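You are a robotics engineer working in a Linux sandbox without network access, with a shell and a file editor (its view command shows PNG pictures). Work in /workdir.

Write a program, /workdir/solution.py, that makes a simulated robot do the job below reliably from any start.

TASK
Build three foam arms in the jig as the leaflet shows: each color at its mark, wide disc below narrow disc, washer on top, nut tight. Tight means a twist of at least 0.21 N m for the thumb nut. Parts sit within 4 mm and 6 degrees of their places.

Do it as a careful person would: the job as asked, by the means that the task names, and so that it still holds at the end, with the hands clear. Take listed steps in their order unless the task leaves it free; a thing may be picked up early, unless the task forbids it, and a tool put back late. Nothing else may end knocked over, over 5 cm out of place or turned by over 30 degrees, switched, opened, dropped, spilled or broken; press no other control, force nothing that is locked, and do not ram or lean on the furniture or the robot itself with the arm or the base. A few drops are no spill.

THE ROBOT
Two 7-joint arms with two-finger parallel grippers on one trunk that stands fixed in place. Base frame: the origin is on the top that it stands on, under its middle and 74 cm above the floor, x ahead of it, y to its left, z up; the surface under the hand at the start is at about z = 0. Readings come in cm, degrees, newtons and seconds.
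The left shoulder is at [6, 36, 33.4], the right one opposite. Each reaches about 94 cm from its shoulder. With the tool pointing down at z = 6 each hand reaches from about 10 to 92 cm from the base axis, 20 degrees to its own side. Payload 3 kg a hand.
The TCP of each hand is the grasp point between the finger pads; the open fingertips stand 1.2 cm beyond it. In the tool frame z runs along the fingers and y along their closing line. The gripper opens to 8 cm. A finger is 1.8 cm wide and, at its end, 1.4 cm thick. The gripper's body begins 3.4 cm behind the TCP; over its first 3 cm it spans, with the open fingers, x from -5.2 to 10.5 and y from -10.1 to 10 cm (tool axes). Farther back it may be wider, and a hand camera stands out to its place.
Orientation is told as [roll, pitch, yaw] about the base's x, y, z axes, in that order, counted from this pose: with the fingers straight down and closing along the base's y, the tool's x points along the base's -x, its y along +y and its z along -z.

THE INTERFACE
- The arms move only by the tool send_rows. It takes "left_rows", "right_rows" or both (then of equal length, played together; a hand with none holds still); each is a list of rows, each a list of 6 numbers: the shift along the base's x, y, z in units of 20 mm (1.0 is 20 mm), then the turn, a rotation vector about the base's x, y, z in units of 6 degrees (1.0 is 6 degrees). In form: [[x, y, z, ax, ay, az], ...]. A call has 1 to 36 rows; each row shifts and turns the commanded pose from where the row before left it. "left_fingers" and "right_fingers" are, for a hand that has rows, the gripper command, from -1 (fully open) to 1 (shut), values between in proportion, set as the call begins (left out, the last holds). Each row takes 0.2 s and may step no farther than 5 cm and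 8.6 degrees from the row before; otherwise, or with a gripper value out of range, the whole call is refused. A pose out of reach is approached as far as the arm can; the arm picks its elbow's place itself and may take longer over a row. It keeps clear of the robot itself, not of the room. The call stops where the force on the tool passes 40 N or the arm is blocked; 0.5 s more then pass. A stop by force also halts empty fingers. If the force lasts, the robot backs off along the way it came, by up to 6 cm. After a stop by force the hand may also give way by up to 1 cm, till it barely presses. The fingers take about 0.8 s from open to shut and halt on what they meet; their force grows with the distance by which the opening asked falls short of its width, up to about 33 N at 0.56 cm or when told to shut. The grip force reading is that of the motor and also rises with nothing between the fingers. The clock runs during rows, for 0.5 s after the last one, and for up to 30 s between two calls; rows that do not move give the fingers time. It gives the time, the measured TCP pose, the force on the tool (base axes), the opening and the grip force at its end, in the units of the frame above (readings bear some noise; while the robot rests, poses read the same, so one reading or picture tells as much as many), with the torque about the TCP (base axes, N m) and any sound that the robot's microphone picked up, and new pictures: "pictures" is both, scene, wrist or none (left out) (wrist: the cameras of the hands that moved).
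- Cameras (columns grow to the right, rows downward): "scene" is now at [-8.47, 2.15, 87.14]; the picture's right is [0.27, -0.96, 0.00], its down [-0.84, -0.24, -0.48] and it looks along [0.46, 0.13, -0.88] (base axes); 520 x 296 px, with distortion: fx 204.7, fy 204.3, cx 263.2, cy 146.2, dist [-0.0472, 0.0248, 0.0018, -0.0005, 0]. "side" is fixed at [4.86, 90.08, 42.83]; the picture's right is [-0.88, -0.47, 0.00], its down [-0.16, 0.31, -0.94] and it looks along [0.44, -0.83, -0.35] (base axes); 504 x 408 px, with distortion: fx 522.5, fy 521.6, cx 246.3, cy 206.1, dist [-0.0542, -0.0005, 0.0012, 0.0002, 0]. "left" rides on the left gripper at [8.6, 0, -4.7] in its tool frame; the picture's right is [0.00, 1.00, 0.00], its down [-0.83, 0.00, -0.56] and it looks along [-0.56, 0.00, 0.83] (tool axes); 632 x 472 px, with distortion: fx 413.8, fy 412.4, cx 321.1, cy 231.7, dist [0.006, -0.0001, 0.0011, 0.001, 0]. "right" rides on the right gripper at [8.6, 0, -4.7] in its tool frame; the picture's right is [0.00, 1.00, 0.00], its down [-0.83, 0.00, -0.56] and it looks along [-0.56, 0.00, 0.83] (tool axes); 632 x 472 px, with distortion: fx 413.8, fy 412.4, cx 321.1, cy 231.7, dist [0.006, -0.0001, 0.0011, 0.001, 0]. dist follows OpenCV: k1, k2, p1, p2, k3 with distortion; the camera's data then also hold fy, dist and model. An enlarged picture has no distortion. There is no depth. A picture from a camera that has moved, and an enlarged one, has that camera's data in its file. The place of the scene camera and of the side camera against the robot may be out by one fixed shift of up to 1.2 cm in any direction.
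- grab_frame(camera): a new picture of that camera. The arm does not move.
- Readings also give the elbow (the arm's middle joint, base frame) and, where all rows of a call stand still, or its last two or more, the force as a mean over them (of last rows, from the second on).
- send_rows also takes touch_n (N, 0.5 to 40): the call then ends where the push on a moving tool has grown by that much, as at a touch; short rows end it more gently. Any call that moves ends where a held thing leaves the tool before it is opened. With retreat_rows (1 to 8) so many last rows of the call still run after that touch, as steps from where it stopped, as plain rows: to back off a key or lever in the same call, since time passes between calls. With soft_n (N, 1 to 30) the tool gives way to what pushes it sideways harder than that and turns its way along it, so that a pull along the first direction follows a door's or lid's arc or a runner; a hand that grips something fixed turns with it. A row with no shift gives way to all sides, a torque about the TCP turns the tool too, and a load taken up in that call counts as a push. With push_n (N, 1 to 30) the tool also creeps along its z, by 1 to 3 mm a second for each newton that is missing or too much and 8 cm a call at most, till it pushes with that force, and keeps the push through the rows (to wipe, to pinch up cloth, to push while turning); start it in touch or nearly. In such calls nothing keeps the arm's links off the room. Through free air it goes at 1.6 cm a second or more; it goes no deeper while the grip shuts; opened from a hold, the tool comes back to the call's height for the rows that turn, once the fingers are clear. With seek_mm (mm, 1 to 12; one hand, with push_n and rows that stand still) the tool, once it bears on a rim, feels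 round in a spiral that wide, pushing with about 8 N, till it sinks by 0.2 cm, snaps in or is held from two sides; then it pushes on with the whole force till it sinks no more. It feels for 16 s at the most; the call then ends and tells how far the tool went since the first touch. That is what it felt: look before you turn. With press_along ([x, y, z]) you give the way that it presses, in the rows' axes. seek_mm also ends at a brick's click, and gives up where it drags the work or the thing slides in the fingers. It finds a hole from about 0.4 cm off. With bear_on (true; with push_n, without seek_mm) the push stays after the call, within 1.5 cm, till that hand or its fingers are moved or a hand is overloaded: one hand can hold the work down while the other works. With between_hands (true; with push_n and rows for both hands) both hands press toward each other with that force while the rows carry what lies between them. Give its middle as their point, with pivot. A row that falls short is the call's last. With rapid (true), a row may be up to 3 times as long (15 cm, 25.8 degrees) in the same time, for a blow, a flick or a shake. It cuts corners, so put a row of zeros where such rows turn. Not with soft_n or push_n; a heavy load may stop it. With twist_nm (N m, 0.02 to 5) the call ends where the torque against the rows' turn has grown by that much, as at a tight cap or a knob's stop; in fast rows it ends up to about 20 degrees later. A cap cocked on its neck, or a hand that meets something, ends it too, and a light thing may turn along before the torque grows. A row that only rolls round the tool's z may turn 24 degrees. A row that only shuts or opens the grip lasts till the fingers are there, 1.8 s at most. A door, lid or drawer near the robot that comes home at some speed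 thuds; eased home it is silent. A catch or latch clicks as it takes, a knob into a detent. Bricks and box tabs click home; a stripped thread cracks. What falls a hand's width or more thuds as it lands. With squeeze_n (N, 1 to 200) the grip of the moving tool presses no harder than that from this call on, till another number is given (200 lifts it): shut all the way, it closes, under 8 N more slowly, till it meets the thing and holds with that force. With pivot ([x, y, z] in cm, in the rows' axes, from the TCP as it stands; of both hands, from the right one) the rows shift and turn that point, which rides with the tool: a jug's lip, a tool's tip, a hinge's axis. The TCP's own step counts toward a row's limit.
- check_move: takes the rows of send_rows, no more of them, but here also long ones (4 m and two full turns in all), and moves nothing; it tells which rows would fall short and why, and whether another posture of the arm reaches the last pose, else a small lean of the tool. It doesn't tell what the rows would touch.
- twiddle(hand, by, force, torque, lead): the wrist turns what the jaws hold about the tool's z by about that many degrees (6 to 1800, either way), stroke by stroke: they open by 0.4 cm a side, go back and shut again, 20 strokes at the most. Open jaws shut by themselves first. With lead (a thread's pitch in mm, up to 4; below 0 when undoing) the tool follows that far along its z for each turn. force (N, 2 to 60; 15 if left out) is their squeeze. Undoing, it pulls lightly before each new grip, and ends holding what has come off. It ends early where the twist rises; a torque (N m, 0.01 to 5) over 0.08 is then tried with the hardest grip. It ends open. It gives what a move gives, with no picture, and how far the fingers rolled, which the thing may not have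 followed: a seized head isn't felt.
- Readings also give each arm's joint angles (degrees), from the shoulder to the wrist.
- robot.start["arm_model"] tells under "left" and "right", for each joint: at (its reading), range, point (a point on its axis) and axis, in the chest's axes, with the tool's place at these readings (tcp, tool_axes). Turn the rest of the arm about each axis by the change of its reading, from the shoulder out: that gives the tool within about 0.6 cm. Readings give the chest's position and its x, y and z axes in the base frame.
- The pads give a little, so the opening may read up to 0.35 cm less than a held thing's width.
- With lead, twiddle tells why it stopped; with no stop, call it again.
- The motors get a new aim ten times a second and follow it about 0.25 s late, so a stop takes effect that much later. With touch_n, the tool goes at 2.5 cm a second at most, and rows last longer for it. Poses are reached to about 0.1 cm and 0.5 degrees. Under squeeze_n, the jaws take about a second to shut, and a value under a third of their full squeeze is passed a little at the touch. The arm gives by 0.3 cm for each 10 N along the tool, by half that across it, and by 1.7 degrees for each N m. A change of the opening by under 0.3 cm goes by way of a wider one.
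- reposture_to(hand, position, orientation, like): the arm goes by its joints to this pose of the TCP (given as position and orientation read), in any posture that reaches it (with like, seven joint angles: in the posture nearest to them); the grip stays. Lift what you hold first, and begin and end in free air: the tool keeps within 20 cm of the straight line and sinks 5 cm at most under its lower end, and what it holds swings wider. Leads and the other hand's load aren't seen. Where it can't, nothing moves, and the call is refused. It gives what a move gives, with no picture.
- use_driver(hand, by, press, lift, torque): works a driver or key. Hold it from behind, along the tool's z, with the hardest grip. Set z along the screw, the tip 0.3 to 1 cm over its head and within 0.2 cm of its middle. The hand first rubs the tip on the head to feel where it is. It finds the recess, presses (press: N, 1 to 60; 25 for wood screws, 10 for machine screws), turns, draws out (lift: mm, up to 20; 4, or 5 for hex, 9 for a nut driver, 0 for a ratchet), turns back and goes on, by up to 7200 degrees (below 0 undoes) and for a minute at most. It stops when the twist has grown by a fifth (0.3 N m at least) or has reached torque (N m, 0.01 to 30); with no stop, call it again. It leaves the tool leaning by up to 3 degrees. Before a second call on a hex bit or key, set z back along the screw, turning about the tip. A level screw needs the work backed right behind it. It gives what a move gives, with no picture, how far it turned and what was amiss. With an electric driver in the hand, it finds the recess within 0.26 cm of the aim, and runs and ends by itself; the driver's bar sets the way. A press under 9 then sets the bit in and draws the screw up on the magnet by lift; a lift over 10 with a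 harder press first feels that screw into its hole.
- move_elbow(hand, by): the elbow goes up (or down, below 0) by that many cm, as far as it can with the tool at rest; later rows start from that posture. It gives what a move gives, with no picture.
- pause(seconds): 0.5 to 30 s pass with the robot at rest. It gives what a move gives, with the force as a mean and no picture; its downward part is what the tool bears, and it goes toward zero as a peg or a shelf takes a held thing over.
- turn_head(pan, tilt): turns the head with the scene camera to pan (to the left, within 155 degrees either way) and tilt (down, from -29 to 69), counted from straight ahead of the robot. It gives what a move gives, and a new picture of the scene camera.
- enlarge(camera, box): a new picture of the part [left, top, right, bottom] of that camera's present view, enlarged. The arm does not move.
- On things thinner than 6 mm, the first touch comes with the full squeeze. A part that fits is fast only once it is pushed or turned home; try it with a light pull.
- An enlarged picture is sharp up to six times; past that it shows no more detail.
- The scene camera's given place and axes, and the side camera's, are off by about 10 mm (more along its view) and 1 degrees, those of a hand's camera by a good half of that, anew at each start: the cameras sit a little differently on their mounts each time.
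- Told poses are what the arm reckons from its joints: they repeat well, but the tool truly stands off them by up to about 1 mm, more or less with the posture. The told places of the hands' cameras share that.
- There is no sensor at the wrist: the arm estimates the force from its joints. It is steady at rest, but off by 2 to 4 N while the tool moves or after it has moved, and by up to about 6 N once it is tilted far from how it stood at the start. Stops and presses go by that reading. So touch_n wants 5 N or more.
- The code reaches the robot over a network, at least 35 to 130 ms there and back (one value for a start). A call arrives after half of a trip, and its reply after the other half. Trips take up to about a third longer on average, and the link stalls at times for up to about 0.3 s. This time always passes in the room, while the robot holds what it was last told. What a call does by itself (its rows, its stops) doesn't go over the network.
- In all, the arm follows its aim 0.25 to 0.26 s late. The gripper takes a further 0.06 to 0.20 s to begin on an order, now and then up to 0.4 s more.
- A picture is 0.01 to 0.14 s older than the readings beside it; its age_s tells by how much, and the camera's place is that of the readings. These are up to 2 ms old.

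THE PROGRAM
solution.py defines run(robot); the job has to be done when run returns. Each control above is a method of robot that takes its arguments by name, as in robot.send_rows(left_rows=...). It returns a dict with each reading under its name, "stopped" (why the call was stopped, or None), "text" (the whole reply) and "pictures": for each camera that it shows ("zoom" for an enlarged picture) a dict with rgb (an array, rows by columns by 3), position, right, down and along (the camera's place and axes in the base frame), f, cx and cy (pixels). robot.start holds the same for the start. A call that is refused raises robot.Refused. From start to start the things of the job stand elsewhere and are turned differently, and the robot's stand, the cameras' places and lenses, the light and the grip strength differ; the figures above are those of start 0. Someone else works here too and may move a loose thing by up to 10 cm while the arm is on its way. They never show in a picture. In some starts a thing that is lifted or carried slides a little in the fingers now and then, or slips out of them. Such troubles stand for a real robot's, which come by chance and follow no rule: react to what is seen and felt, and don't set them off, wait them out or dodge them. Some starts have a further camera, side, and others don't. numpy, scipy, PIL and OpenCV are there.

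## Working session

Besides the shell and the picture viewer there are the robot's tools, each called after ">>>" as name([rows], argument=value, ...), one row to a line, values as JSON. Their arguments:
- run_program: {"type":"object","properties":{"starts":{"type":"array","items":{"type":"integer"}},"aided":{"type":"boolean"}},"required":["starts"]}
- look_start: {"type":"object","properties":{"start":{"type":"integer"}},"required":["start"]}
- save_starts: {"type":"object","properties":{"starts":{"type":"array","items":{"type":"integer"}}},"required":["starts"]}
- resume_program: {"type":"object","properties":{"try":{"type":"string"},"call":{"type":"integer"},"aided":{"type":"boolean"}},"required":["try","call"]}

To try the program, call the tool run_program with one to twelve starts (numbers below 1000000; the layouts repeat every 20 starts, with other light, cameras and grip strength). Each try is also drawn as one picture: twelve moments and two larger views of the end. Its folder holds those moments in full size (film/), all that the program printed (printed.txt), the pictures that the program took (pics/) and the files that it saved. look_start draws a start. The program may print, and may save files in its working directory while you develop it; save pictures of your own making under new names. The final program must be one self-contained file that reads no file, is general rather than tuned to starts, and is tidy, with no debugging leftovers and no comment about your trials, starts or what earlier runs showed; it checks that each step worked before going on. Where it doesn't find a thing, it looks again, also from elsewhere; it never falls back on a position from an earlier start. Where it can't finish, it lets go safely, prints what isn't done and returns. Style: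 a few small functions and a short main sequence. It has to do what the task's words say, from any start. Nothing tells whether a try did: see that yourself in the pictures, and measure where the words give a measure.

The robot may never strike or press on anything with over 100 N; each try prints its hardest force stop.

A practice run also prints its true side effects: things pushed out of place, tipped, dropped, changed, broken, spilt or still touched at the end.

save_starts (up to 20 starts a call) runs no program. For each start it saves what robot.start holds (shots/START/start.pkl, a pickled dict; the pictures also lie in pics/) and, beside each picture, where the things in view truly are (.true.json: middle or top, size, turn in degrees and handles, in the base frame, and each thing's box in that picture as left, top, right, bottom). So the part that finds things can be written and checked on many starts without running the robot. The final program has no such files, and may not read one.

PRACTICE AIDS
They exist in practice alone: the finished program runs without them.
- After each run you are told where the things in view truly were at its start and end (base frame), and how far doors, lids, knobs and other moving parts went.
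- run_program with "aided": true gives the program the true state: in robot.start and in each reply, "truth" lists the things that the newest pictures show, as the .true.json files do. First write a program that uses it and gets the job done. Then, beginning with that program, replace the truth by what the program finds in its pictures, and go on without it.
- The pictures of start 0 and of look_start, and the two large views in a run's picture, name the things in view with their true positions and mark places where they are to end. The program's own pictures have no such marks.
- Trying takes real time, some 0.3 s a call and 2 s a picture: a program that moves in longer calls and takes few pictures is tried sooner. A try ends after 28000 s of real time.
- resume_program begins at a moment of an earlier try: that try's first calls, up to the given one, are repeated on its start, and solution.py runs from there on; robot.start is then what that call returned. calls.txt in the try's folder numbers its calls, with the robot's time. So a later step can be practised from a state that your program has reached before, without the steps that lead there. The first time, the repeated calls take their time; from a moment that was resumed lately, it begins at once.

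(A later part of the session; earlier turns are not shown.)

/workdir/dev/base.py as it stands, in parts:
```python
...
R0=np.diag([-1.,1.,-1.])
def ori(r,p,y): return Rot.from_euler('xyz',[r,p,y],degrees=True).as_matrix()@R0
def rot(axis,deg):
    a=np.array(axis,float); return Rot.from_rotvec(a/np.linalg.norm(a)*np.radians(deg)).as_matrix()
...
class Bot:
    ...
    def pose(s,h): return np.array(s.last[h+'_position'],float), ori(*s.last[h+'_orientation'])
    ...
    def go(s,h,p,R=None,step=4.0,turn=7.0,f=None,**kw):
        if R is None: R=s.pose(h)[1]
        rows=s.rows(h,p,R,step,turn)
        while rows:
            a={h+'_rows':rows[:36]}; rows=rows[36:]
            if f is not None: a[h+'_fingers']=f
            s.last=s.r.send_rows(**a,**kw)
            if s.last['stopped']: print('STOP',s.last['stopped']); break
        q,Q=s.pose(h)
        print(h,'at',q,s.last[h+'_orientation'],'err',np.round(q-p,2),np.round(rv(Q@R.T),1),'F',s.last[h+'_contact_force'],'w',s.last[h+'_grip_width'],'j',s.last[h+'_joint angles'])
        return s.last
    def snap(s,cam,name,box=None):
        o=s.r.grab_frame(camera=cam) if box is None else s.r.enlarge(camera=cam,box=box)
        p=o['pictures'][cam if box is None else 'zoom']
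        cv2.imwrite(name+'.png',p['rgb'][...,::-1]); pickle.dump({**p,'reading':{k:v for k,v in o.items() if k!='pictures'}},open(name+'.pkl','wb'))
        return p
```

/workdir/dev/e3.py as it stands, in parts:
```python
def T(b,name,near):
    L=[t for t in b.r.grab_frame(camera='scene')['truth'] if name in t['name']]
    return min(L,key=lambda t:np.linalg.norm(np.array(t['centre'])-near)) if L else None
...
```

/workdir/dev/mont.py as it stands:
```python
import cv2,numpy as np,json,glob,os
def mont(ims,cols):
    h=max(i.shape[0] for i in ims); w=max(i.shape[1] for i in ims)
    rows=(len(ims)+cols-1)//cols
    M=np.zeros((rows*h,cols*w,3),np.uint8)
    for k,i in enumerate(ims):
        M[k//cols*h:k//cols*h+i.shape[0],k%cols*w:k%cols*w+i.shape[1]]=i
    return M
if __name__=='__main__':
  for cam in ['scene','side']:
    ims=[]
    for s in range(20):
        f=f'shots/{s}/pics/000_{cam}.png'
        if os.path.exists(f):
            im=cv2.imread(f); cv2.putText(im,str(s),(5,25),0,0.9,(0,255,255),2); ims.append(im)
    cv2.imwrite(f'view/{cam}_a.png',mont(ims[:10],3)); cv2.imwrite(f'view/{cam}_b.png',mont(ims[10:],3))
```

>>> run_program(starts=[0], aided=true)

```text
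start 0: the program ran to its end; ended at 64 s after 51 calls; force stops 0; side effects: none; picture: runs/005_start0/film.png
truly, at the start (base frame, cm): arm spindle middle [24.0, 35.0, 3.6], turned 89.0 degrees; wide green foam disc middle [27.2, -22.8, 2.5], turned 94.0 degrees; narrow green foam disc middle [44.0, -12.2, 2.5], turned 88.0 degrees; thick washer middle [55.0, 42.7, 0.4], turned -134.0 degrees; arm spindle middle [30.5, 35.0, 3.6], turned 89.0 degrees; wide blue foam disc middle [35.0, -9.5, 2.5], turned -90.0 degrees; narrow blue foam disc middle [49.1, -26.7, 1.9], turned -4.0 degrees; thick washer middle [46.9, 30.7, 1.6], turned 31.0 degrees; arm spindle middle [37.0, 35.0, 3.6], turned 89.0 degrees; wide pink foam disc middle [34.0, -23.4, 2.5], turned 92.0 degrees; narrow pink foam disc middle [28.7, -8.6, 2.5], turned -164.0 degrees; thick washer middle [49.0, 25.7, 1.6], turned 178.0 degrees; thumb nut middle [26.2, 22.2, 1.9], turned -73.0 degrees; thumb nut middle [27.3, 4.2, 1.9], turned -32.0 degrees; thumb nut middle [22.4, -0.3, 1.9], turned -176.0 degrees; foam arm leaflet middle [63.0, 10.0, 13.3], turned -90.0 degrees
truly, at the end (base frame, cm): arm spindle middle [24.0, 35.0, 3.6], turned 89.0 degrees; wide green foam disc middle [27.2, -22.8, 2.5], turned 93.0 degrees; narrow green foam disc middle [44.0, -12.2, 2.5], turned 88.0 degrees; thick washer middle [55.0, 42.7, 0.4], turned -134.0 degrees; arm spindle middle [30.5, 35.0, 3.6], turned 89.0 degrees; wide blue foam disc middle [35.0, -9.5, 2.5], turned -90.0 degrees; narrow blue foam disc middle [49.1, -26.7, 1.9], turned -4.0 degrees; thick washer middle [46.9, 30.7, 1.6], turned 31.0 degrees; arm spindle middle [36.0, 1.0, 10.0], turned -90.0 degrees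; wide pink foam disc middle [34.0, -23.4, 2.5], turned 92.0 degrees; narrow pink foam disc middle [28.7, -8.6, 2.5], turned -164.0 degrees; thick washer middle [49.0, 25.7, 1.6], turned 178.0 degrees; thumb nut middle [26.2, 22.2, 1.9], turned -73.0 degrees; thumb nut middle [27.3, 4.2, 1.9], turned -32.0 degrees; thumb nut middle [22.4, -0.3, 1.9], turned -176.0 degrees
.0 j [-104.0, -37.7, 90.2, 159.8, 85.5, 120.2, 13.1]
left at [35.93 19.05 12.97] [-1.6, 79.8, 88.6] err [-0.07  0.05 -0.03] [ 0.2 -0.3  0.2] F [-0.6, 4.5, 2.1] w 0.0 j [-109.2, -40.6, 112.0, 159.1, 101.3, 115.9, 9.1]
left at [35.96 18.93 12.96] [1.3, 79.8, 91.5] err [-0.04 -0.07 -0.04] [0.2 0.2 0.2] F [-0.5, 4.2, 1.7] w 0.0 j [-109.1, -40.5, 112.1, 159.1, 101.5, 115.7, 9.8]
{'name': 'arm spindle', 'centre': [36.0, 1.0, 10.0], 'size': [3.1, 3.1, 16.0], 'yaw': -90.0, 'tilt': 0, 'foot_top_z': [2.0, 18.0]}
left at [36.02 19.08  8.48] [0.2, 80.4, 89.8] err [ 0.02  0.08 -0.02] [-0.4  0.  -0.4] F [-0.3, 3.0, 1.6] w 0.0 j [-117.9, -48.3, 123.1, 154.6, 104.7, 119.2, 4.6]
clock: 55.0
left_position: [36.02, 19.08, 8.48]
left_orientation: [0.2, 80.4, 89.8]
left_contact_force: [-0.3, 3.0, 1.6]
left_moment: [0.19, 0.12, 0.23]
left_grip_width: 0.0
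left_grip_force: 26.2
left_joint angles: [-117.9, -48.3, 123.1, 154.6, 104.7, 119.2, 4.6]
left_elbow: [24.6, 15.69, 51.09]
right_position: [39.99, -44.94, 31.95]
right_orientation: [-0.1, 0.0, -0.2]
right_contact_force: [0.4, -0.1, 0.3]
right_moment: [0.03, 0.01, -0.07]
right_grip_width: 8.0
right_grip_force: 0.1
right_joint angles: [1.8, -36.0, -15.6, 153.6, -10.5, 61.9, -5.7]
right_elbow: [-6.09, -38.6, 63.61]
left joints allow a turn about the tool's z of: [250.0, -110.0]
chest position: [-0.01, 0.0, 33.41]
chest axes: [[1.0, 0.0, 0.0], [0.0, 1.0, 0.0], [0.0, 0.0, 1.0]]
head pan, tilt: [15.9, 61.2]
{'name': 'arm spindle', 'centre': [36.0, 1.0, 10.0], 'size': [3.1, 3.1, 16.0], 'yaw': -90.0, 'tilt': 0, 'foot_top_z': [2.0, 18.0]}
e: 0.1
right_joint angles: [1.8, -36.0, -15.6, 153.6, -10.5, 61.9, -5.7]
right_elbow: [-6.09, -38.6, 63.61]
left joints allow a turn about the tool's z of: [250.0, -110.0]
chest position: [-0.01, 0.0, 33.41]
chest axes: [[1.0, 0.0, 0.0], [0.0, 1.0, 0.0], [0.0, 0.0, 1.0]]
head pan, tilt: [15.9, 61.2]
left at [35.98 24.96  9.54] [-0.7, 80.0, 89.6] err [-0.04 -0.03  0.03] [-0.  -0.1  0.3] F [-0.7, 5.4, 1.5] w 4.0 j [-124.5, -51.9, 118.2, 153.2, 95.1, 124.0, 0.4]
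left at [36.03 27.95 19.44] [-1.4, 79.9, 88.9] err [ 0.01 -0.04 -0.07] [ 0.1 -0.2  0.3] F [-1.1, 3.5, 2.5] w 4.0 j [-112.2, -44.2, 93.4, 157.4, 82.9, 126.5, 8.4]
{'name': 'arm spindle', 'centre': [36.0, 1.0, 10.0], 'size': [3.1, 3.1, 16.0], 'yaw': -90.0, 'tilt': 0, 'foot_top_z': [2.0, 18.0]}
left at [39.9  44.99 30.06] [0.3, 0.2, 0.0] err [-0.1  -0.01  0.06] [ 0.3  0.2 -0. ] F [0.1, 1.9, 0.2] w 4.0 j [-84.9, -70.4, 59.0, 150.7, 53.7, 86.7, -60.1]
```

```bash
cd /workdir; grep -E "STOP|^left at|^left hand|^toolx|^\{|^[0-9]|stopped|touch" runs/005_start0/printed.txt | cut -c1-200 | head -34; python3 -c "
import sys; sys.path.insert(0,'dev')
from mont import *
ims=[cv2.imread(f'runs/005_start0/{n}.png')[::-1,::-1] for n in ['g0','h0','g1']]
cv2.imwrite('view/a.png',mont(ims,3))"
```

```text
left at [39.95 40.06 25.04] [0.0, -0.1, 0.1] err [-0.05  0.06  0.04] [ 0.  -0.1  0.1] F [1.0, 1.1, 1.5] w 8.0 j [-6.0, -30.5, -0.9, 161.7, -0.6, 48.7, -6.2]
toolx [-2.22044605e-16 -9.84807753e-01 -1.73648178e-01]
left at [37.04 35.58 13.57] [0.0, -9.8, 90.0] err [ 0.04 -0.12 -0.03] [-0.2 -0.   0. ] F [0.5, 0.7, 1.0] w 4.0 j [-27.4, -18.7, 36.7, 171.8, 3.2, 24.9, 94.8]
left at [36.97 35.72  3.61] [0.0, -9.9, 90.0] err [-0.03  0.02  0.01] [-0.1 -0.   0. ] F [-0.2, 0.8, 0.9] w 4.0 j [-83.8, -46.8, 116.2, 160.1, 86.1, 33.3, 41.8]
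2.06 32.9
left at [36.91 35.69 17.59] [0.0, -9.9, 90.0] err [-0.09 -0.01 -0.01] [-0.1 -0.   0. ] F [1.6, 1.0, 0.7] w 2.06 j [-52.7, -54.8, 72.9, 166.9, 55.3, 53.7, 57.3]
left at [36.04  6.93 20.01] [-0.2, 79.9, 89.8] err [ 0.04 -0.07  0.01] [ 0.1 -0.  -0. ] F [-0.7, 4.1, 1.0] w 2.06 j [-41.4, -0.8, 62.0, 160.4, 106.3, 74.3, 19.7]
left at [36.04  1.03 12.97] [0.3, 79.8, 90.3] err [ 0.04  0.03 -0.03] [0.2 0.1 0. ] F [-0.6, 4.1, 1.3] w 2.06 j [-27.5, 30.4, 53.9, 149.8, 109.1, 53.4, 2.0]
left at [36.04  1.07 13.01] [0.2, 79.8, 90.1] err [0.04 0.07 0.01] [ 0.2  0.  -0.1] F [-1.2, 3.3, 0.5] w 2.06 j [-27.6, 30.3, 54.0, 149.8, 109.0, 53.5, 2.1]
{'name': 'arm spindle', 'centre': [36.0, 1.0, 13.8], 'size': [3.1, 3.1, 16.0], 'yaw': -90.0, 'tilt': 0, 'foot_top_z': [5.7, 21.8]}
STOP stopped in row 5 (left hand): the force on the tool changed by as much as was asked; the commanded pose now lies on the row's line, as far along as the tool got
left at [36.01  1.02 11.47] [0.1, 79.8, 90.1] err [0.01 0.02 2.97] [0.2 0.  0. ] F [-0.9, 4.4, 0.5] w 2.06 j [-25.7, 33.7, 51.4, 148.5, 108.6, 52.7, -0.3]
stopped in row 5 (left hand): the force on the tool changed by as much as was asked; the commanded pose now lies on the row's line, as far along as the tool got
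{'name': 'arm spindle', 'centre': [36.0, 0.9, 12.2], 'size': [3.1, 3.1, 16.0], 'yaw': -90.0, 'tilt': 0, 'foot_top_z': [4.2, 20.3]}
left at [35.93  6.83 12.46] [0.3, 79.8, 90.3] err [-0.09 -0.1  -0.04] [0.2 0.1 0. ] F [-1.5, 3.7, 2.0] w 3.96 j [-33.8, 26.3, 50.5, 154.4, 100.8, 58.5, 3.9]
left at [36.04 10.03 22.54] [0.1, 79.7, 90.4] err [0.02 0.1  0.04] [0.3 0.  0.3] F [-1.0, 2.8, 1.7] w 3.96 j [-41.2, -13.8, 56.8, 163.8, 103.9, 84.8, 26.1]
{'name': 'arm spindle', 'centre': [36.0, 1.0, 10.0], 'size': [3.1, 3.1, 16.0], 'yaw': -90.0, 'tilt': 0, 'foot_top_z': [2.0, 18.0]}
toolx [-2.22044605e-16 -9.84807753e-01 -1.73648178e-01]
left at [31.92 28.98 15.87] [0.5, 13.7, 90.2] err [ 1.42 -6.72  2.27] [-23.7   0.5   0.2] F [0.1, 1.3, 0.6] w 3.96 j [-45.3, -64.7, 69.8, 173.6, 77.9, 76.3, 47.9]
left at [31.92 29.04 15.77] [0.3, 13.6, 90.2] err [ 1.42 -6.66 12.17] [-23.6   0.3   0.2] F [0.2, 0.8, 1.6] w 3.96 j [-45.7, -65.6, 70.6, 173.7, 78.6, 76.9, 47.6]
0.0 26.1
left at [31.93 29.01 15.79] [0.3, 13.6, 90.2] err [ 1.43 -6.69 -1.81] [-23.6   0.3   0.2] F [0.4, 1.5, 1.2] w 0.0 j [-45.7, -65.6, 70.5, 173.7, 78.6, 77.0, 47.7]
left at [36.09 15.96 19.98] [0.2, 80.0, 90.3] err [ 0.09 -0.04 -0.02] [-0.   0.   0.1] F [-0.1, 3.2, 0.5] w 0.0 j [-75.2, -12.7, 78.6, 163.6, 93.8, 91.3, 19.7]
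left at [35.89 10.08 12.94] [0.3, 80.0, 90.4] err [-0.11  0.08 -0.06] [-0.   0.1  0.1] F [-1.3, 3.0, 1.7] w 0.0 j [-103.6, -27.8, 121.9, 158.8, 112.7, 99.6, 13.9]
left at [36.04  9.93 13.02] [0.4, 79.8, 90.4] err [ 0.04 -0.07  0.02] [0.2 0.1 0. ] F [-0.5, 3.1, 1.2] w 0.0 j [-103.2, -27.7, 121.7, 158.6, 112.8, 99.2, 14.3]
{'name': 'arm spindle', 'centre': [36.0, 1.0, 10.0], 'size': [3.1, 3.1, 16.0], 'yaw': -90.0, 'tilt': 0, 'foot_top_z': [2.0, 18.0]}
left at [36.05 10.05  8.53] [0.1, 79.8, 90.2] err [0.05 0.05 0.03] [0.2 0.  0.1] F [-0.3, 3.5, 2.6] w 0.0 j [-109.7, -38.6, 130.3, 155.2, 117.7, 106.2, 11.0]
{'name': 'arm spindle', 'centre': [36.0, 1.0, 10.0], 'size': [3.1, 3.1, 16.0], 'yaw': -90.0, 'tilt': 0, 'foot_top_z': [2.0, 18.0]}
left at [36.   15.96  9.59] [0.2, 79.8, 90.3] err [-0.04  0.    0.03] [0.2 0.  0.1] F [-0.2, 3.1, 2.1] w 4.0 j [-114.6, -40.2, 124.2, 156.6, 107.3, 111.2, 7.7]
left at [36.06 18.97 19.46] [0.1, 79.6, 89.8] err [ 0.02  0.01 -0.1 ] [ 0.4  0.  -0.3] F [-0.3, 4.6, 1.0] w 4.0 j [-89.2, -22.7, 87.3, 162.8, 91.7, 102.4, 17.8]
{'name': 'arm spindle', 'centre': [36.0, 1.0, 10.0], 'size': [3.1, 3.1, 16.0], 'yaw': -90.0, 'tilt': 0, 'foot_top_z': [2.0, 18.0]}
toolx [-2.22044605e-16 -9.84807753e-01 -1.73648178e-01]
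left at [31.42 25.73 17.25] [0.2, 44.2, 89.6] err [ 7.42 -9.97  3.65] [-54.2   0.4  -0.4] F [0.4, 2.2, 1.1] w 4.0 j [-63.9, -64.5, 69.9, 173.6, 89.8, 105.1, 30.5]
left at [31.36 25.98 16.91] [0.1, 42.8, 89.6] err [ 7.36 -9.72 13.31] [-52.8   0.3  -0.4] F [0.4, 2.7, 1.4] w 4.0 j [-63.4, -64.9, 70.4, 173.8, 89.8, 104.1, 30.6]
```

View /workdir/view/a.png

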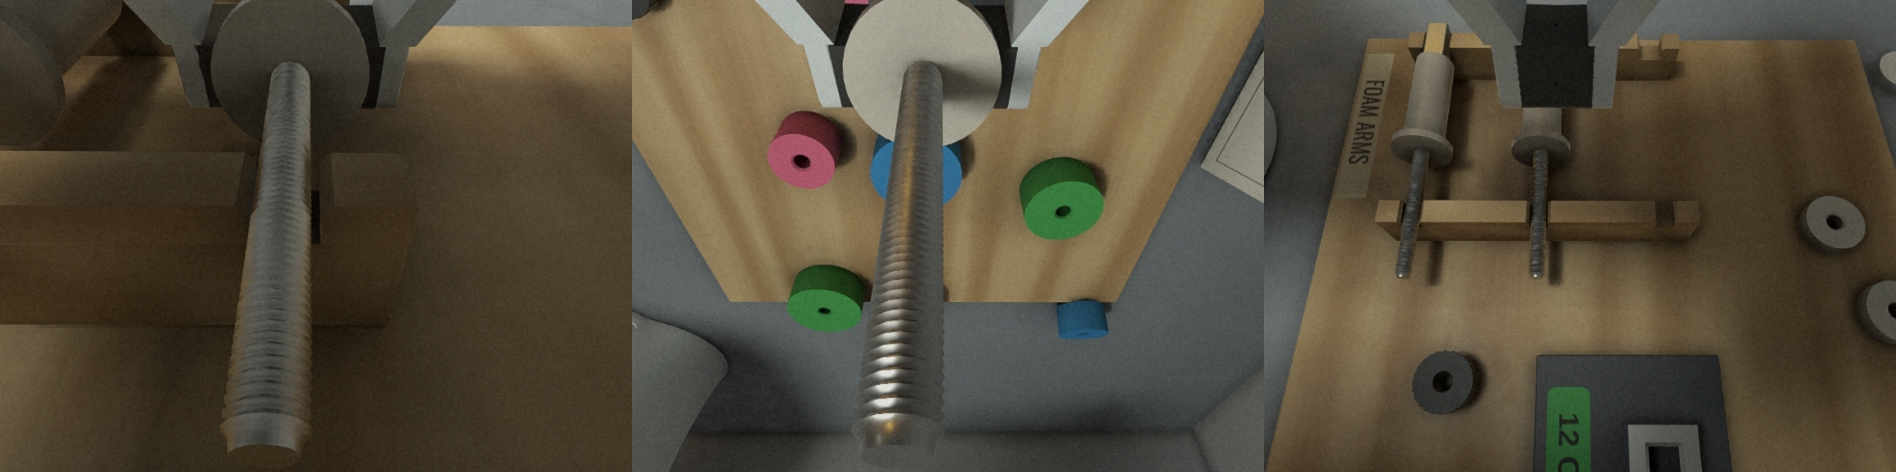

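```bash
cd /workdir
cat > dev/kin.py <<'E'
import numpy as np, pickle
from scipy.spatial.transform import Rotation as Rot
from base import ori,rot,rv
def skew(a): return np.array([[0,-a[2],a[1]],[a[2],0,-a[0]],[-a[1],a[0],0]])
class Kin:
    def __init__(s,start,h):
        m=start['arm_model'][h]; c=np.array(start['chest position'])
        s.q0=np.array(m['at']); s.lim=np.array(m['range']); s.P=np.array(m['point'])+c; s.A=np.array(m['axis']); s.A/=np.linalg.norm(s.A,axis=1)[:,None]
        s.tcp=np.array(m['tcp'])+c; s.R=np.array(m['tool_axes']).T
        s.K=[skew(a) for a in s.A]; s.K2=[k@k for k in s.K]
    def fk(s,q):
        R=np.eye(3); t=np.zeros(3); P=[];A=[]
        for i,d in enumerate(np.radians(q-s.q0)):
            P.append(R@s.P[i]+t); A.append(R@s.A[i])
            R=R@(np.eye(3)+np.sin(d)*s.K[i]+(1-np.cos(d))*s.K2[i]); t=P[-1]-R@s.P[i]
        return R@s.tcp+t,R@s.R,np.array(P),np.array(A)
    def ik(s,p,R,q,it=60,center=0.3):
        q=np.array(q,float); mid=s.lim.mean(1); half=(s.lim[:,1]-s.lim[:,0])/2
        for k in range(it):
            x,Q,P,A=s.fk(q); e=np.r_[p-x,20*Rot.from_matrix(R@Q.T).as_rotvec()]
            J=np.r_[np.cross(A,x-P).T,20*A.T]
            Ji=J.T@np.linalg.inv(J@J.T+0.5*np.eye(6))
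            u=(q-mid)/half; g=-u/(1.02-np.abs(u))**2/np.radians(half)*0.002
            dn=g-Ji@(J@g); dn*=min(1,0.1/(np.abs(dn).max()+1e-9))
            dq=Ji@e+(dn*center if k<it-8 else 0); dq*=min(1,0.3/(np.abs(dq).max()+1e-9))
            q=np.clip(q+np.degrees(dq),s.lim[:,0],s.lim[:,1])
        return q,np.linalg.norm(e)
if __name__=='__main__':
    st=pickle.load(open('shots/0/start.pkl','rb')); rng=np.random.default_rng(0)
    np.set_printoptions(precision=0,suppress=True,linewidth=200)
    K={h:Kin(st,h) for h in('left','right')}
    print(K['left'].fk(np.array([-83.8, -46.8, 116.2, 160.1, 86.1, 33.3, 41.8]))[0]*10)
    Rg=rot([1,0,0],10)@ori(0,0,90)
    for p in [(19,25.7,3.6),(19,25.7,9),(24,35.7,3.6),(24,35.7,9),(24,40.7,3.6),(24,40.7,9),(37,40.7,3.6)]:
      for h in K:
        k=K[h]; S=[]
        for t in range(25):
            q,e=k.ik(np.array(p),Rg,rng.uniform(k.lim[:,0],k.lim[:,1])*0.8,it=120,center=1)
            m=np.minimum(q-k.lim[:,0],k.lim[:,1]-q).min()
            if e<0.1 and k.fk(q)[2][3][2]>30 and not any(np.abs(q-a).max()<25 for _,a in S): S.append((m,q))
        S.sort(key=lambda a:-a[0])
        for m,q in S[:2]: P=k.fk(q)[2]; print(p,h,round(m),q,'elb',P[3],'wr',P[4])
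E
python3 dev/kin.py
```

```text
[370. 357.  36.]
(19, 25.7, 3.6) left 9 [ 55.  17.   9. 165. 136. -10.  19.] elb [15. 21. 61.] wr [16. 14. 23.]
(19, 25.7, 3.6) right 53 [ 93.  40. -13. 113.  29.  20. -33.] elb [  7. -10.  53.] wr [14. 15. 23.]
(19, 25.7, 3.6) right 50 [ 38.  49.  39. 110. -55.  29.  23.] elb [ 25. -15.  49.] wr [22. 14. 23.]
(19, 25.7, 9) left 3 [161. -20. -98. 169. 125. -29.  28.] elb [20. 32. 63.] wr [15. 14. 28.]
(19, 25.7, 9) right 56 [ 85.  32.  -7. 116.  13.  23. -22.] elb [  9. -13.  56.] wr [16. 14. 28.]
(19, 25.7, 9) right 47 [117.  40. -39. 113.  50.  33. -45.] elb [ -1. -11.  53.] wr [13. 16. 28.]
(24, 35.7, 3.6) left 8 [ 52.  18. -19. 166. 138.  -4. -15.] elb [19. 24. 61.] wr [26. 24. 23.]
(24, 35.7, 3.6) left 8 [  47.   17.  -49.  166. -137.   -4. -134.] elb [20. 30. 62.] wr [30. 38. 25.]
(24, 35.7, 3.6) right 46 [ 74.  53.   2.  86.   2.  32. -16.] elb [14. -7. 46.] wr [22. 24. 23.]
(24, 35.7, 3.6) right 44 [ 90.  55. -17.  85.  28.  35. -31.] elb [ 8. -6. 45.] wr [19. 25. 23.]
(24, 35.7, 9) left 8 [ 26.   4.   1. 166. 148. -17. -33.] elb [15. 31. 64.] wr [29. 25. 28.]
(24, 35.7, 9) left 7 [ -86.  -21.   87.  167. -143.  -18. -126.] elb [14. 25. 63.] wr [31. 37. 30.]
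(24, 35.7, 9) right 52 [ 67.  47.  10.  88.  -8.  36. -10.] elb [16. -9. 49.] wr [22. 24. 28.]
(24, 35.7, 9) right 47 [100.  52. -31.  86.  39.  42. -36.] elb [ 5. -6. 47.] wr [19. 25. 28.]
(24, 40.7, 3.6) left 9 [-152.  -15.  136.  165. -145.   -1. -139.] elb [21. 34. 62.] wr [30. 44. 25.]
(24, 40.7, 3.6) left 8 [ 48.  19. -29. 166. 140.  -1. -30.] elb [20. 26. 61.] wr [28. 30. 23.]
(24, 40.7, 3.6) right 36 [ 67.  63.  13.  67. -13.  41.  -8.] elb [16. -6. 40.] wr [23. 29. 22.]
(24, 40.7, 3.6) right 32 [ 96.  67. -30.  65.  40.  47. -32.] elb [ 7. -4. 39.] wr [19. 30. 23.]
(24, 40.7, 9) left 7 [  82.   19.  -97.  167. -144.  -15. -140.] elb [15. 28. 64.] wr [30. 44. 31.]
(24, 40.7, 9) left 5 [-11.   2.  26. 169. 137. -16. -34.] elb [15. 34. 65.] wr [29. 30. 28.]
(24, 40.7, 9) right 39 [ 94.  60. -26.  69.  33.  48. -29.] elb [ 7. -5. 43.] wr [20. 30. 28.]
(24, 40.7, 9) right 38 [ 57.  61.  29.  69. -30.  47.  -0.] elb [20. -8. 43.] wr [24. 28. 28.]
(37, 40.7, 3.6) left 14 [-85. -62. 113. 160.  95.  47.  31.] elb [11.  6. 46.] wr [32. 30. 23.]
(37, 40.7, 3.6) left 14 [ 75.  34. -55. 160.  81.  18.  33.] elb [18. 17. 57.] wr [32. 30. 23.]
(37, 40.7, 3.6) right 21 [ 67.  78.   2.  39.   3.  55. -25.] elb [19. -6. 32.] wr [33. 29. 23.]
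(37, 40.7, 3.6) right 18 [ 57.  81.  28.  37. -28.  57. -16.] elb [21. -7. 31.] wr [34. 29. 23.]
```

```bash
cd /workdir; cat > dev/k2.py <<'E'
from kin import *
st=pickle.load(open('shots/0/start.pkl','rb')); rng=np.random.default_rng(0)
np.set_printoptions(precision=0,suppress=True,linewidth=200)
K={h:Kin(st,h) for h in('left','right')}
def sols(h,p,R,n=2,tag=''):
        k=K[h]; S=[]
        for t in range(20):
            q,e=k.ik(np.array(p),R,rng.uniform(k.lim[:,0],k.lim[:,1])*0.8,it=120,center=1)
            m=np.minimum(q-k.lim[:,0],k.lim[:,1]-q).min()
            if e<0.1 and k.fk(q)[2][3][2]>30 and not any(np.abs(q-a).max()<35 for _,a in S): S.append((m,q))
        S.sort(key=lambda a:-a[0])
        for m,q in S[:n]: P=k.fk(q)[2]; print(tag,p,h,round(m),q,'elb',P[3],'wr',P[4])
if __name__=='__main__':
  Rg=rot([1,0,0],10)@ori(0,0,90); Ri=rot([1,0,0],-90)@Rg
  for yaw in (180,90):
    for p in [(36,-14,9),(31,-9,9),(36,5,9),(36,24,9),(36,5,16)]:
        sols('right',p,rot([0,0,1],yaw)@Ri,tag=yaw)
  for p in [(23,-38,1.5),(21,-22,2.5),(17,2,2.4),(23,-38,10)]:
    for pit in (0,30): sols('right',p,ori(0,pit,0),1,pit)
E
python3 dev/k2.py
```

```text
180 (36, -14, 9) right 19 [  0.  23.   5. 155.  95.  78.   2.] elb [ 26. -35.  59.] wr [ 36. -33.  21.]
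180 (36, -14, 9) right 19 [-54.  41.  54. 155.  80.  48.   3.] elb [ 26. -52.  54.] wr [ 35. -33.  21.]
180 (31, -9, 9) right 16 [ 122.  -56. -118.  158.   90.   32.   -9.] elb [ 27. -56.  48.] wr [ 32. -28.  21.]
180 (31, -9, 9) right 16 [-48.  44.  56. 158.  95.  45.  -8.] elb [ 28. -50.  53.] wr [ 32. -28.  21.]
180 (36, 5, 9) right 36 [-29.  59.  61. 138. 111.  32. -14.] elb [ 35. -44.  46.] wr [ 38. -14.  21.]
180 (36, 5, 9) right 29 [ 74.  33. -33. 145. 134.  87.  17.] elb [ 17. -15.  56.] wr [ 33. -14.  21.]
180 (36, 24, 9) right 35 [  4.  64.  56. 111. 127.  30. -15.] elb [ 36. -27.  43.] wr [38.  5. 21.]
180 (36, 24, 9) right 24 [ 52.  39.   4. 116. 140.  59.  14.] elb [ 22. -15.  53.] wr [34.  5. 21.]
180 (36, 5, 16) right 29 [-26.  33.  62. 145. 117.  46.   2.] elb [ 27. -38.  58.] wr [ 36. -14.  28.]
180 (36, 5, 16) right 27 [ 13.  16.  25. 147. 122.  64.  12.] elb [ 21. -29.  62.] wr [ 34. -14.  28.]
90 (36, -14, 9) right 11 [-149.  -24. -151.  163. -122.   92.   -2.] elb [ 21. -23.  59.] wr [ 17. -14.  21.]
90 (36, -14, 9) right 10 [  15.   28.   41.  164. -126.   98.   -6.] elb [ 24. -26.  58.] wr [ 17. -15.  21.]
90 (31, -9, 9) right 16 [-24. -62. 116. 158. -77.  26.  -0.] elb [-18. -17.  45.] wr [12. -9. 21.]
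90 (31, -9, 9) right 16 [  64.   22.   12.  158. -105.   84.   -1.] elb [ 13. -18.  60.] wr [12. -9. 21.]
90 (36, 5, 9) right 38 [  40.   36.   33.  136. -113.   93.  -18.] elb [ 22. -17.  55.] wr [17.  2. 21.]
90 (36, 5, 9) right 38 [-51. -50. 126. 135. -83.  42. -12.] elb [ -6. -10.  50.] wr [17.  3. 21.]
90 (36, 24, 9) right 49 [  66.   50.   16.  100. -103.   84.  -33.] elb [16. -8. 48.] wr [17. 19. 20.]
90 (36, 24, 9) right 28 [125.  71. -57. 103. -47.  39. -44.] elb [-6. -6. 39.] wr [17. 18. 19.]
90 (36, 5, 16) right 34 [  58.   20.   16.  140. -104.   79.  -22.] elb [ 14. -19.  61.] wr [17.  2. 28.]
90 (36, 5, 16) right 18 [-26. -81. 105. 146. -29.   9. -52.] elb [-19. -15.  36.] wr [17. -2. 25.]
0 (23, -38, 1.5) right 7 [  27.   18.  -12.  167.  140.    6. -125.] elb [ 22. -30.  61.] wr [ 28. -31.  22.]
30 (23, -38, 1.5) right 9 [-80. -67. 115. 165.  81.  77. -55.] elb [ 8. -5. 42.] wr [ 29. -31.  22.]
0 (21, -22, 2.5) right 7 [ 76.  15. -10. 167. 120.   3. -54.] elb [ 11. -21.  62.] wr [ 16. -15.  23.]
30 (21, -22, 2.5) right 11 [132.  66. -71. 163.  86.  88. -26.] elb [-8. -9. 44.] wr [ 25. -18.  24.]
0 (17, 2, 2.4) right 28 [-21. -62. 113. 146.  91.  55.  18.] elb [-19. -18.  45.] wr [ 9. -1. 23.]
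30 (17, 2, 2.4) right 35 [-49. -47. 119. 139.  80.  71.   7.] elb [ -5. -12.  52.] wr [20.  1. 25.]
0 (23, -38, 10) right 2 [  87.   16. -112.  172. -133.  -21.  109.] elb [ 14. -30.  65.] wr [ 26. -46.  31.]
30 (23, -38, 10) right 5 [-121.   77.   86.  169.  -69.   97.   47.] elb [ -3. -67.  40.] wr [ 28. -44.  31.]
```

```bash
cd /workdir; cat > dev/mk.sh <<'E'
#!/bin/bash
# mk.sh exp.py : experiment = base + Kin + exp
(cat dev/base.py; sed -n '/^def skew/,/^if __name__/p' dev/kin.py | grep -v '^if __name__'; cat "$@") > solution.py
E
chmod +x dev/mk.sh
cat > dev/ex.py <<'E'
import time
def T(b,name,near):
    L=[t for t in b.last['truth'] if name in t['name']]
    t=min(L,key=lambda t:np.linalg.norm(np.array(t['centre'])-near)) if L else None
    return t and (t['name'],t['centre'],t['yaw'],t['tilt'],t['foot_top_z'])
def TT(b,name,near,cam='side'):
    b.last=b.r.grab_frame(camera=cam); t=T(b,name,near); print('  TRUTH',t); return t
def extra(o):
    return [l for l in o['text'].split('\n') if l.split(':')[0] not in o or l.startswith('sound')]
def repo(b,h,p,R,seed=None):
    k=Kin(b.r.start,h) if not hasattr(b,'K') else b.K[h]
    q,e=k.ik(np.array(p,float),R,b.last[h+'_joint angles'] if seed is None else seed,it=100,center=1)
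    t=b.last['clock']
    b.last=b.r.reposture_to(hand=h,position=list(map(float,p)),orientation=list(Rot.from_matrix(R@R0).as_euler('xyz',degrees=True)),like=list(q))
    print('repo',h,p,'q',np.round(q),round(e,2),'got',b.last[h+'_joint angles'],b.last[h+'_position'],'dt',round(b.last['clock']-t,1),b.last['stopped'],extra(b.last))
def fingers(b,h,f,n=1,**kw):
    b.last=b.r.send_rows(**{h+'_rows':[[0]*6]*n,h+'_fingers':f},**kw); print('fingers',b.last[h+'_grip_width'],b.last[h+'_grip_force'],extra(b.last))
E
cat > dev/e4.py <<'E'
def run(robot):
    b=Bot(robot); h='right'
    b.go('left',[40,45,48],ori(0,0,0))
    b.go(h,[40,-10,32],ori(0,0,0))
    for k,(x,y) in enumerate([(24,19),(30.5,10),(37,1)]):
        Rg=rot([1,0,0],10)@ori(0,0,90)
        g=np.array([x,35.7,3.6])
        repo(b,h,[x+3,28,28],Rg,[67,40,10,88,0,36,-10])
        b.go(h,g+[0,0,7],Rg,f=0.0)
        b.go(h,g,Rg,step=2)
        fingers(b,h,1)
        b.go(h,g+[0,0,7],Rg,step=2)
        b.go(h,[x+3,28,28],Rg)
        Ri=rot([0,0,1],180)@rot([1,0,0],-90)@Rg
        repo(b,h,[36,y-2,28],Ri,[10,40,30,130,125,50,0])
        b.go(h,[36,y,12.5],Ri)
        b.go(h,[36,y,12.5],Ri)
        TT(b,'spindle',[36,y,10])
        b.go(h,[36,y,8.5],Ri,step=0.5,touch_n=10,**({'soft_n':2} if k==1 else {}))
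        print(extra(b.last))
        TT(b,'spindle',[36,y,10])
        if k==2:
            b.last=robot.send_rows(right_rows=[[0]*6]*3,push_n=10,seek_mm=4,press_along=[0,0,-1]); print(extra(b.last),b.last['right_position'])
            TT(b,'spindle',[36,y,10])
        fingers(b,h,0)
        p,_=b.pose(h)
        b.go(h,p-Ri[:,2]*5,Ri)
        b.go(h,[36,y-5,28],Ri)
        TT(b,'spindle',[36,y,10])
    repo(b,h,[40,-10,32],ori(0,0,0),[20,0,0,140,0,60,20])
    b.snap(h,'end')
    b.snap('side','endside')
E
dev/mk.sh dev/ex.py dev/e4.py
```

```text
(no output)
```

>>> run_program(starts=[0], aided=true)

```text
start 0: the program crashed; ended at 19 s after 12 calls; force stops 0; side effects: none; picture: runs/006_start0/film.png
truly, at the start (base frame, cm): arm spindle middle [24.0, 35.0, 3.6], turned 89.0 degrees; wide green foam disc middle [27.2, -22.8, 2.5], turned 94.0 degrees; narrow green foam disc middle [44.0, -12.2, 2.5], turned 88.0 degrees; thick washer middle [55.0, 42.7, 0.4], turned -134.0 degrees; arm spindle middle [30.5, 35.0, 3.6], turned 89.0 degrees; wide blue foam disc middle [35.0, -9.5, 2.5], turned -90.0 degrees; narrow blue foam disc middle [49.1, -26.7, 1.9], turned -4.0 degrees; thick washer middle [46.9, 30.7, 1.6], turned 31.0 degrees; arm spindle middle [37.0, 35.0, 3.6], turned 89.0 degrees; wide pink foam disc middle [34.0, -23.4, 2.5], turned 92.0 degrees; narrow pink foam disc middle [28.7, -8.6, 2.5], turned -164.0 degrees; thick washer middle [49.0, 25.7, 1.6], turned 178.0 degrees; thumb nut middle [26.2, 22.2, 1.9], turned -73.0 degrees; thumb nut middle [27.3, 4.2, 1.9], turned -32.0 degrees; thumb nut middle [22.4, -0.3, 1.9], turned -176.0 degrees; foam arm leaflet middle [63.0, 10.0, 13.3], turned -90.0 degrees
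truly, at the end (base frame, cm): arm spindle middle [24.0, 35.0, 3.6], turned 89.0 degrees; wide green foam disc middle [27.2, -22.8, 2.5], turned 94.0 degrees; narrow green foam disc middle [44.0, -12.2, 2.5], turned 88.0 degrees; thick washer middle [55.0, 42.7, 0.4], turned -134.0 degrees; arm spindle middle [30.5, 35.0, 3.6], turned 89.0 degrees; wide blue foam disc middle [35.0, -9.5, 2.5], turned -90.0 degrees; narrow blue foam disc middle [49.1, -26.7, 1.9], turned -4.0 degrees; thick washer middle [46.9, 30.7, 1.6], turned 31.0 degrees; arm spindle middle [37.0, 35.0, 3.6], turned 89.0 degrees; wide pink foam disc middle [34.0, -23.4, 2.5], turned 92.0 degrees; narrow pink foam disc middle [28.7, -8.6, 2.5], turned -164.0 degrees; thick washer middle [49.0, 25.7, 1.6], turned 178.0 degrees; thumb nut middle [26.2, 22.2, 1.9], turned -73.0 degrees; thumb nut middle [27.3, 4.2, 1.9], turned -32.0 degrees; thumb nut middle [22.4, -0.3, 1.9], turned -176.0 degrees; arm jig middle [35.0, 10.0, 2.8], turned -90.0 degrees
left at [39.99 45.06 48.02] [-0.1, -0.1, 0.1] err [-0.01  0.06  0.02] [-0.1 -0.1  0.1] F [0.9, 0.0, 0.9] w 8.0 j [-8.3, -37.5, -4.7, 131.9, -2.8, 85.4, -11.8]
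right at [ 39.97 -10.02  31.97] [0.2, -0.1, 0.0] err [-0.03 -0.02 -0.03] [ 0.2 -0.1  0. ] F [2.3, 0.2, -0.1] w 8.0 j [27.5, -20.3, 9.4, 141.8, 4.0, 58.1, 34.2]
repo right [27, 28, 28] q [ 60.  20.  12. 103.  -1.  48. -18.] 0.0 got [59.7, 20.1, 12.9, 102.4, -2.0, 48.6, -17.3] [26.95, 28.06, 28.02] dt 2.2 None []
right at [24.3  34.99 12.04] [0.2, -10.0, 89.9] err [ 0.3  -0.71  1.44] [ 0.   0.2 -0.1] F [-0.2, 0.0, 0.1] w 4.0 j [47.6, 48.9, 33.6, 88.9, -32.3, 42.0, 2.6]
right at [24.3  34.98 12.03] [0.1, -10.1, 89.9] err [ 0.3  -0.72  8.43] [ 0.1  0.1 -0.1] F [0.1, 0.0, 0.5] w 4.0 j [47.6, 48.8, 33.5, 89.0, -32.3, 41.8, 2.5]
fingers 0.0 25.8 []
right at [24.3  34.98 12.03] [0.1, -10.1, 89.9] err [ 0.3  -0.72  1.43] [ 0.1  0.1 -0.1] F [0.2, -0.1, 0.4] w 0.0 j [47.7, 48.8, 33.5, 89.0, -32.3, 41.8, 2.5]
right at [27.01 27.98 27.92] [0.2, -10.2, 89.8] err [ 0.01 -0.02 -0.08] [ 0.2  0.2 -0.2] F [0.0, -0.5, -1.3] w 0.0 j [32.0, 26.1, 44.4, 102.3, -19.2, 50.0, -6.7]
repo right [36, 17, 28] q [  6.  10.  47. 133. 129.  46.  25.] 0.0 got [6.5, 10.3, 47.3, 133.2, 128.6, 45.8, 24.9] [36.01, 16.97, 28.0] dt 4.4 None []
right at [35.96 19.03 12.4 ] [0.5, 80.1, -89.3] err [-0.04  0.03 -0.1 ] [ 0.1 -0.1  0.2] F [0.7, -0.4, 2.8] w 0.0 j [14.8, 38.3, 37.8, 124.5, 130.3, 48.1, 2.0]
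right at [36.07 19.02 12.53] [0.1, 79.9, -90.2] err [0.07 0.02 0.03] [-0.1 -0.  -0.3] F [0.9, -1.1, 0.2] w 0.0 j [14.9, 38.0, 37.9, 124.5, 131.1, 47.9, 1.8]
  TRUTH ('arm spindle', [37.0, 35.0, 3.6], 89.0, 90, [2.0, 5.2])
Traceback (most recent call last):
  File "solution.py", line 92, in run
    b.go(h,[36,y,8.5],Ri,step=0.5,touch_n=10,**({'soft_n':2} if k==1 else {}))
    ~~~~^^^^^^^^^^^^^^^^^^^^^^^^^^^^^^^^^^^^^^^^^^^^^^^^^^^^^^^^^^^^^^^^^^^^^^
  File "solution.py", line 19, in go
    rows=s.rows(h,p,R,step,turn)
  File "solution.py", line 13, in rows
    p0,Q=start or s.pose(h)
                  ~~~~~~^^^
  File "solution.py", line 11, in pose
    def pose(s,h): return np.array(s.last[h+'_position'],float), ori(*s.last[h+'_orientation'])
                                   ~~~~~~^^^^^^^^^^^^^^^
KeyError: 'right_position'
```

```bash
cd /workdir; cut -c1-330 runs/006_start0/printed.txt
```

```text
left at [39.99 45.06 48.02] [-0.1, -0.1, 0.1] err [-0.01  0.06  0.02] [-0.1 -0.1  0.1] F [0.9, 0.0, 0.9] w 8.0 j [-8.3, -37.5, -4.7, 131.9, -2.8, 85.4, -11.8]
right at [ 39.97 -10.02  31.97] [0.2, -0.1, 0.0] err [-0.03 -0.02 -0.03] [ 0.2 -0.1  0. ] F [2.3, 0.2, -0.1] w 8.0 j [27.5, -20.3, 9.4, 141.8, 4.0, 58.1, 34.2]
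repo right [27, 28, 28] q [ 60.  20.  12. 103.  -1.  48. -18.] 0.0 got [59.7, 20.1, 12.9, 102.4, -2.0, 48.6, -17.3] [26.95, 28.06, 28.02] dt 2.2 None []
right at [24.3  34.99 12.04] [0.2, -10.0, 89.9] err [ 0.3  -0.71  1.44] [ 0.   0.2 -0.1] F [-0.2, 0.0, 0.1] w 4.0 j [47.6, 48.9, 33.6, 88.9, -32.3, 42.0, 2.6]
right at [24.3  34.98 12.03] [0.1, -10.1, 89.9] err [ 0.3  -0.72  8.43] [ 0.1  0.1 -0.1] F [0.1, 0.0, 0.5] w 4.0 j [47.6, 48.8, 33.5, 89.0, -32.3, 41.8, 2.5]
fingers 0.0 25.8 []
right at [24.3  34.98 12.03] [0.1, -10.1, 89.9] err [ 0.3  -0.72  1.43] [ 0.1  0.1 -0.1] F [0.2, -0.1, 0.4] w 0.0 j [47.7, 48.8, 33.5, 89.0, -32.3, 41.8, 2.5]
right at [27.01 27.98 27.92] [0.2, -10.2, 89.8] err [ 0.01 -0.02 -0.08] [ 0.2  0.2 -0.2] F [0.0, -0.5, -1.3] w 0.0 j [32.0, 26.1, 44.4, 102.3, -19.2, 50.0, -6.7]
repo right [36, 17, 28] q [  6.  10.  47. 133. 129.  46.  25.] 0.0 got [6.5, 10.3, 47.3, 133.2, 128.6, 45.8, 24.9] [36.01, 16.97, 28.0] dt 4.4 None []
right at [35.96 19.03 12.4 ] [0.5, 80.1, -89.3] err [-0.04  0.03 -0.1 ] [ 0.1 -0.1  0.2] F [0.7, -0.4, 2.8] w 0.0 j [14.8, 38.3, 37.8, 124.5, 130.3, 48.1, 2.0]
right at [36.07 19.02 12.53] [0.1, 79.9, -90.2] err [0.07 0.02 0.03] [-0.1 -0.  -0.3] F [0.9, -1.1, 0.2] w 0.0 j [14.9, 38.0, 37.9, 124.5, 131.1, 47.9, 1.8]
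  TRUTH ('arm spindle', [37.0, 35.0, 3.6], 89.0, 90, [2.0, 5.2])
Traceback (most recent call last):
  File "solution.py", line 92, in run
    b.go(h,[36,y,8.5],Ri,step=0.5,touch_n=10,**({'soft_n':2} if k==1 else {}))
    ~~~~^^^^^^^^^^^^^^^^^^^^^^^^^^^^^^^^^^^^^^^^^^^^^^^^^^^^^^^^^^^^^^^^^^^^^^
  File "solution.py", line 19, in go
    rows=s.rows(h,p,R,step,turn)
  File "solution.py", line 13, in rows
    p0,Q=start or s.pose(h)
                  ~~~~~~^^^
  File "solution.py", line 11, in pose
    def pose(s,h): return np.array(s.last[h+'_position'],float), ori(*s.last[h+'_orientation'])
                                   ~~~~~~^^^^^^^^^^^^^^^
KeyError: 'right_position'
```

```bash
cd /workdir; sed -i 's/b.last=b.r.grab_frame(camera=cam); t=T/b.last={**b.last,**b.r.grab_frame(camera=cam)}; t=T/' dev/ex.py
sed -i "s/'j',s.last\[h+'_joint angles'\])/'j',np.round(s.last[h+'_joint angles']),[l for l in s.last['text'].split('\\\\n') if l.split(':')[0] not in s.last and 'joints allow' not in l])/" dev/base.py
cat >> dev/base.py <<'E'
_log=open('log.txt','w')
_print=print
def print(*a): _print(*a,file=_log,flush=True)
E
cat > dev/e5.py <<'E'
def chk(b,h,pts,R):
    rows=[]; s=b.pose(h)
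    for p in pts:
        rows+=b.rows(h,p,R,step=100,turn=1000,start=s); s=(np.array(p,float),R)
    o=b.r.check_move(**{h+'_rows':rows}); print('chk',pts[-1],o['text'][:400], [k for k in o if k not in('text',)])
def run(robot):
    b=Bot(robot); h='right'
    b.go('left',[40,45,48],ori(0,0,0))
    b.go(h,[40,-10,32],ori(0,0,0))
    Rg=rot([1,0,0],10)@ori(0,0,90)
    repo(b,h,[32,22,20],Rg,[67,40,10,88,0,36,-10])
    for x,y in [(24,35.7),(24,40.7),(24,30.7),(24,25.7),(19,25.7),(26,35.7),(30.5,40.7),(37,40.7)]:
        chk(b,h,[[x+4,y,9],[x,y,9],[x,y,3.6]],Rg)
    b.go(h,[28,35.7,9],Rg)
    b.go(h,[24,35.7,9],Rg)
    b.snap('side','side')
    b.snap('scene','scene',[130,80,330,230])
    b.go(h,[32,22,20],Rg)
    repo(b,h,[40,-10,32],ori(0,0,0),[20,0,0,140,0,60,20])
    b.go(h,[40,-45,48],ori(0,0,0))
    h='left'
    repo(b,h,[33,32,14],Rg,[52,18,-19,166,138,-4,-15])
    for x,y in [(24,35.7),(24,40.7),(24,30.7),(24,25.7),(19,25.7),(26,35.7),(30.5,40.7),(37,40.7)]:
        chk(b,h,[[x+4,y,9],[x,y,9],[x,y,3.6]],Rg)
E
dev/mk.sh dev/ex.py dev/e5.py
```

```text
(no output)
```

>>> run_program(starts=[0], aided=true)

```text
start 0: the program ran to its end; ended at 22 s after 27 calls; force stops 0; side effects: none; picture: runs/007_start0/film.png
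truly, at the start (base frame, cm): arm spindle middle [24.0, 35.0, 3.6], turned 89.0 degrees; wide green foam disc middle [27.2, -22.8, 2.5], turned 94.0 degrees; narrow green foam disc middle [44.0, -12.2, 2.5], turned 88.0 degrees; thick washer middle [55.0, 42.7, 0.4], turned -134.0 degrees; arm spindle middle [30.5, 35.0, 3.6], turned 89.0 degrees; wide blue foam disc middle [35.0, -9.5, 2.5], turned -90.0 degrees; narrow blue foam disc middle [49.1, -26.7, 1.9], turned -4.0 degrees; thick washer middle [46.9, 30.7, 1.6], turned 31.0 degrees; arm spindle middle [37.0, 35.0, 3.6], turned 89.0 degrees; wide pink foam disc middle [34.0, -23.4, 2.5], turned 92.0 degrees; narrow pink foam disc middle [28.7, -8.6, 2.5], turned -164.0 degrees; thick washer middle [49.0, 25.7, 1.6], turned 178.0 degrees; thumb nut middle [26.2, 22.2, 1.9], turned -73.0 degrees; thumb nut middle [27.3, 4.2, 1.9], turned -32.0 degrees; thumb nut middle [22.4, -0.3, 1.9], turned -176.0 degrees; foam arm leaflet middle [63.0, 10.0, 13.3], turned -90.0 degrees
truly, at the end (base frame, cm): arm spindle middle [24.0, 35.0, 3.6], turned 89.0 degrees; wide green foam disc middle [27.2, -22.8, 2.5], turned 94.0 degrees; narrow green foam disc middle [44.0, -12.2, 2.5], turned 88.0 degrees; thick washer middle [55.0, 42.7, 0.4], turned -134.0 degrees; arm spindle middle [30.5, 35.0, 3.6], turned 89.0 degrees; wide blue foam disc middle [35.0, -9.5, 2.5], turned -90.0 degrees; narrow blue foam disc middle [49.1, -26.7, 1.9], turned -4.0 degrees; thick washer middle [46.9, 30.7, 1.6], turned 31.0 degrees; arm spindle middle [37.0, 35.0, 3.6], turned 89.0 degrees; wide pink foam disc middle [34.0, -23.4, 2.5], turned 92.0 degrees; narrow pink foam disc middle [28.7, -8.6, 2.5], turned -164.0 degrees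; thick washer middle [49.0, 25.7, 1.6], turned 178.0 degrees; thumb nut middle [26.2, 22.2, 1.9], turned -73.0 degrees; thumb nut middle [27.3, 4.2, 1.9], turned -32.0 degrees; thumb nut middle [22.4, -0.3, 1.9], turned -176.0 degrees; foam parts board middle [35.0, 10.0, 2.0], turned -90.0 degrees
```

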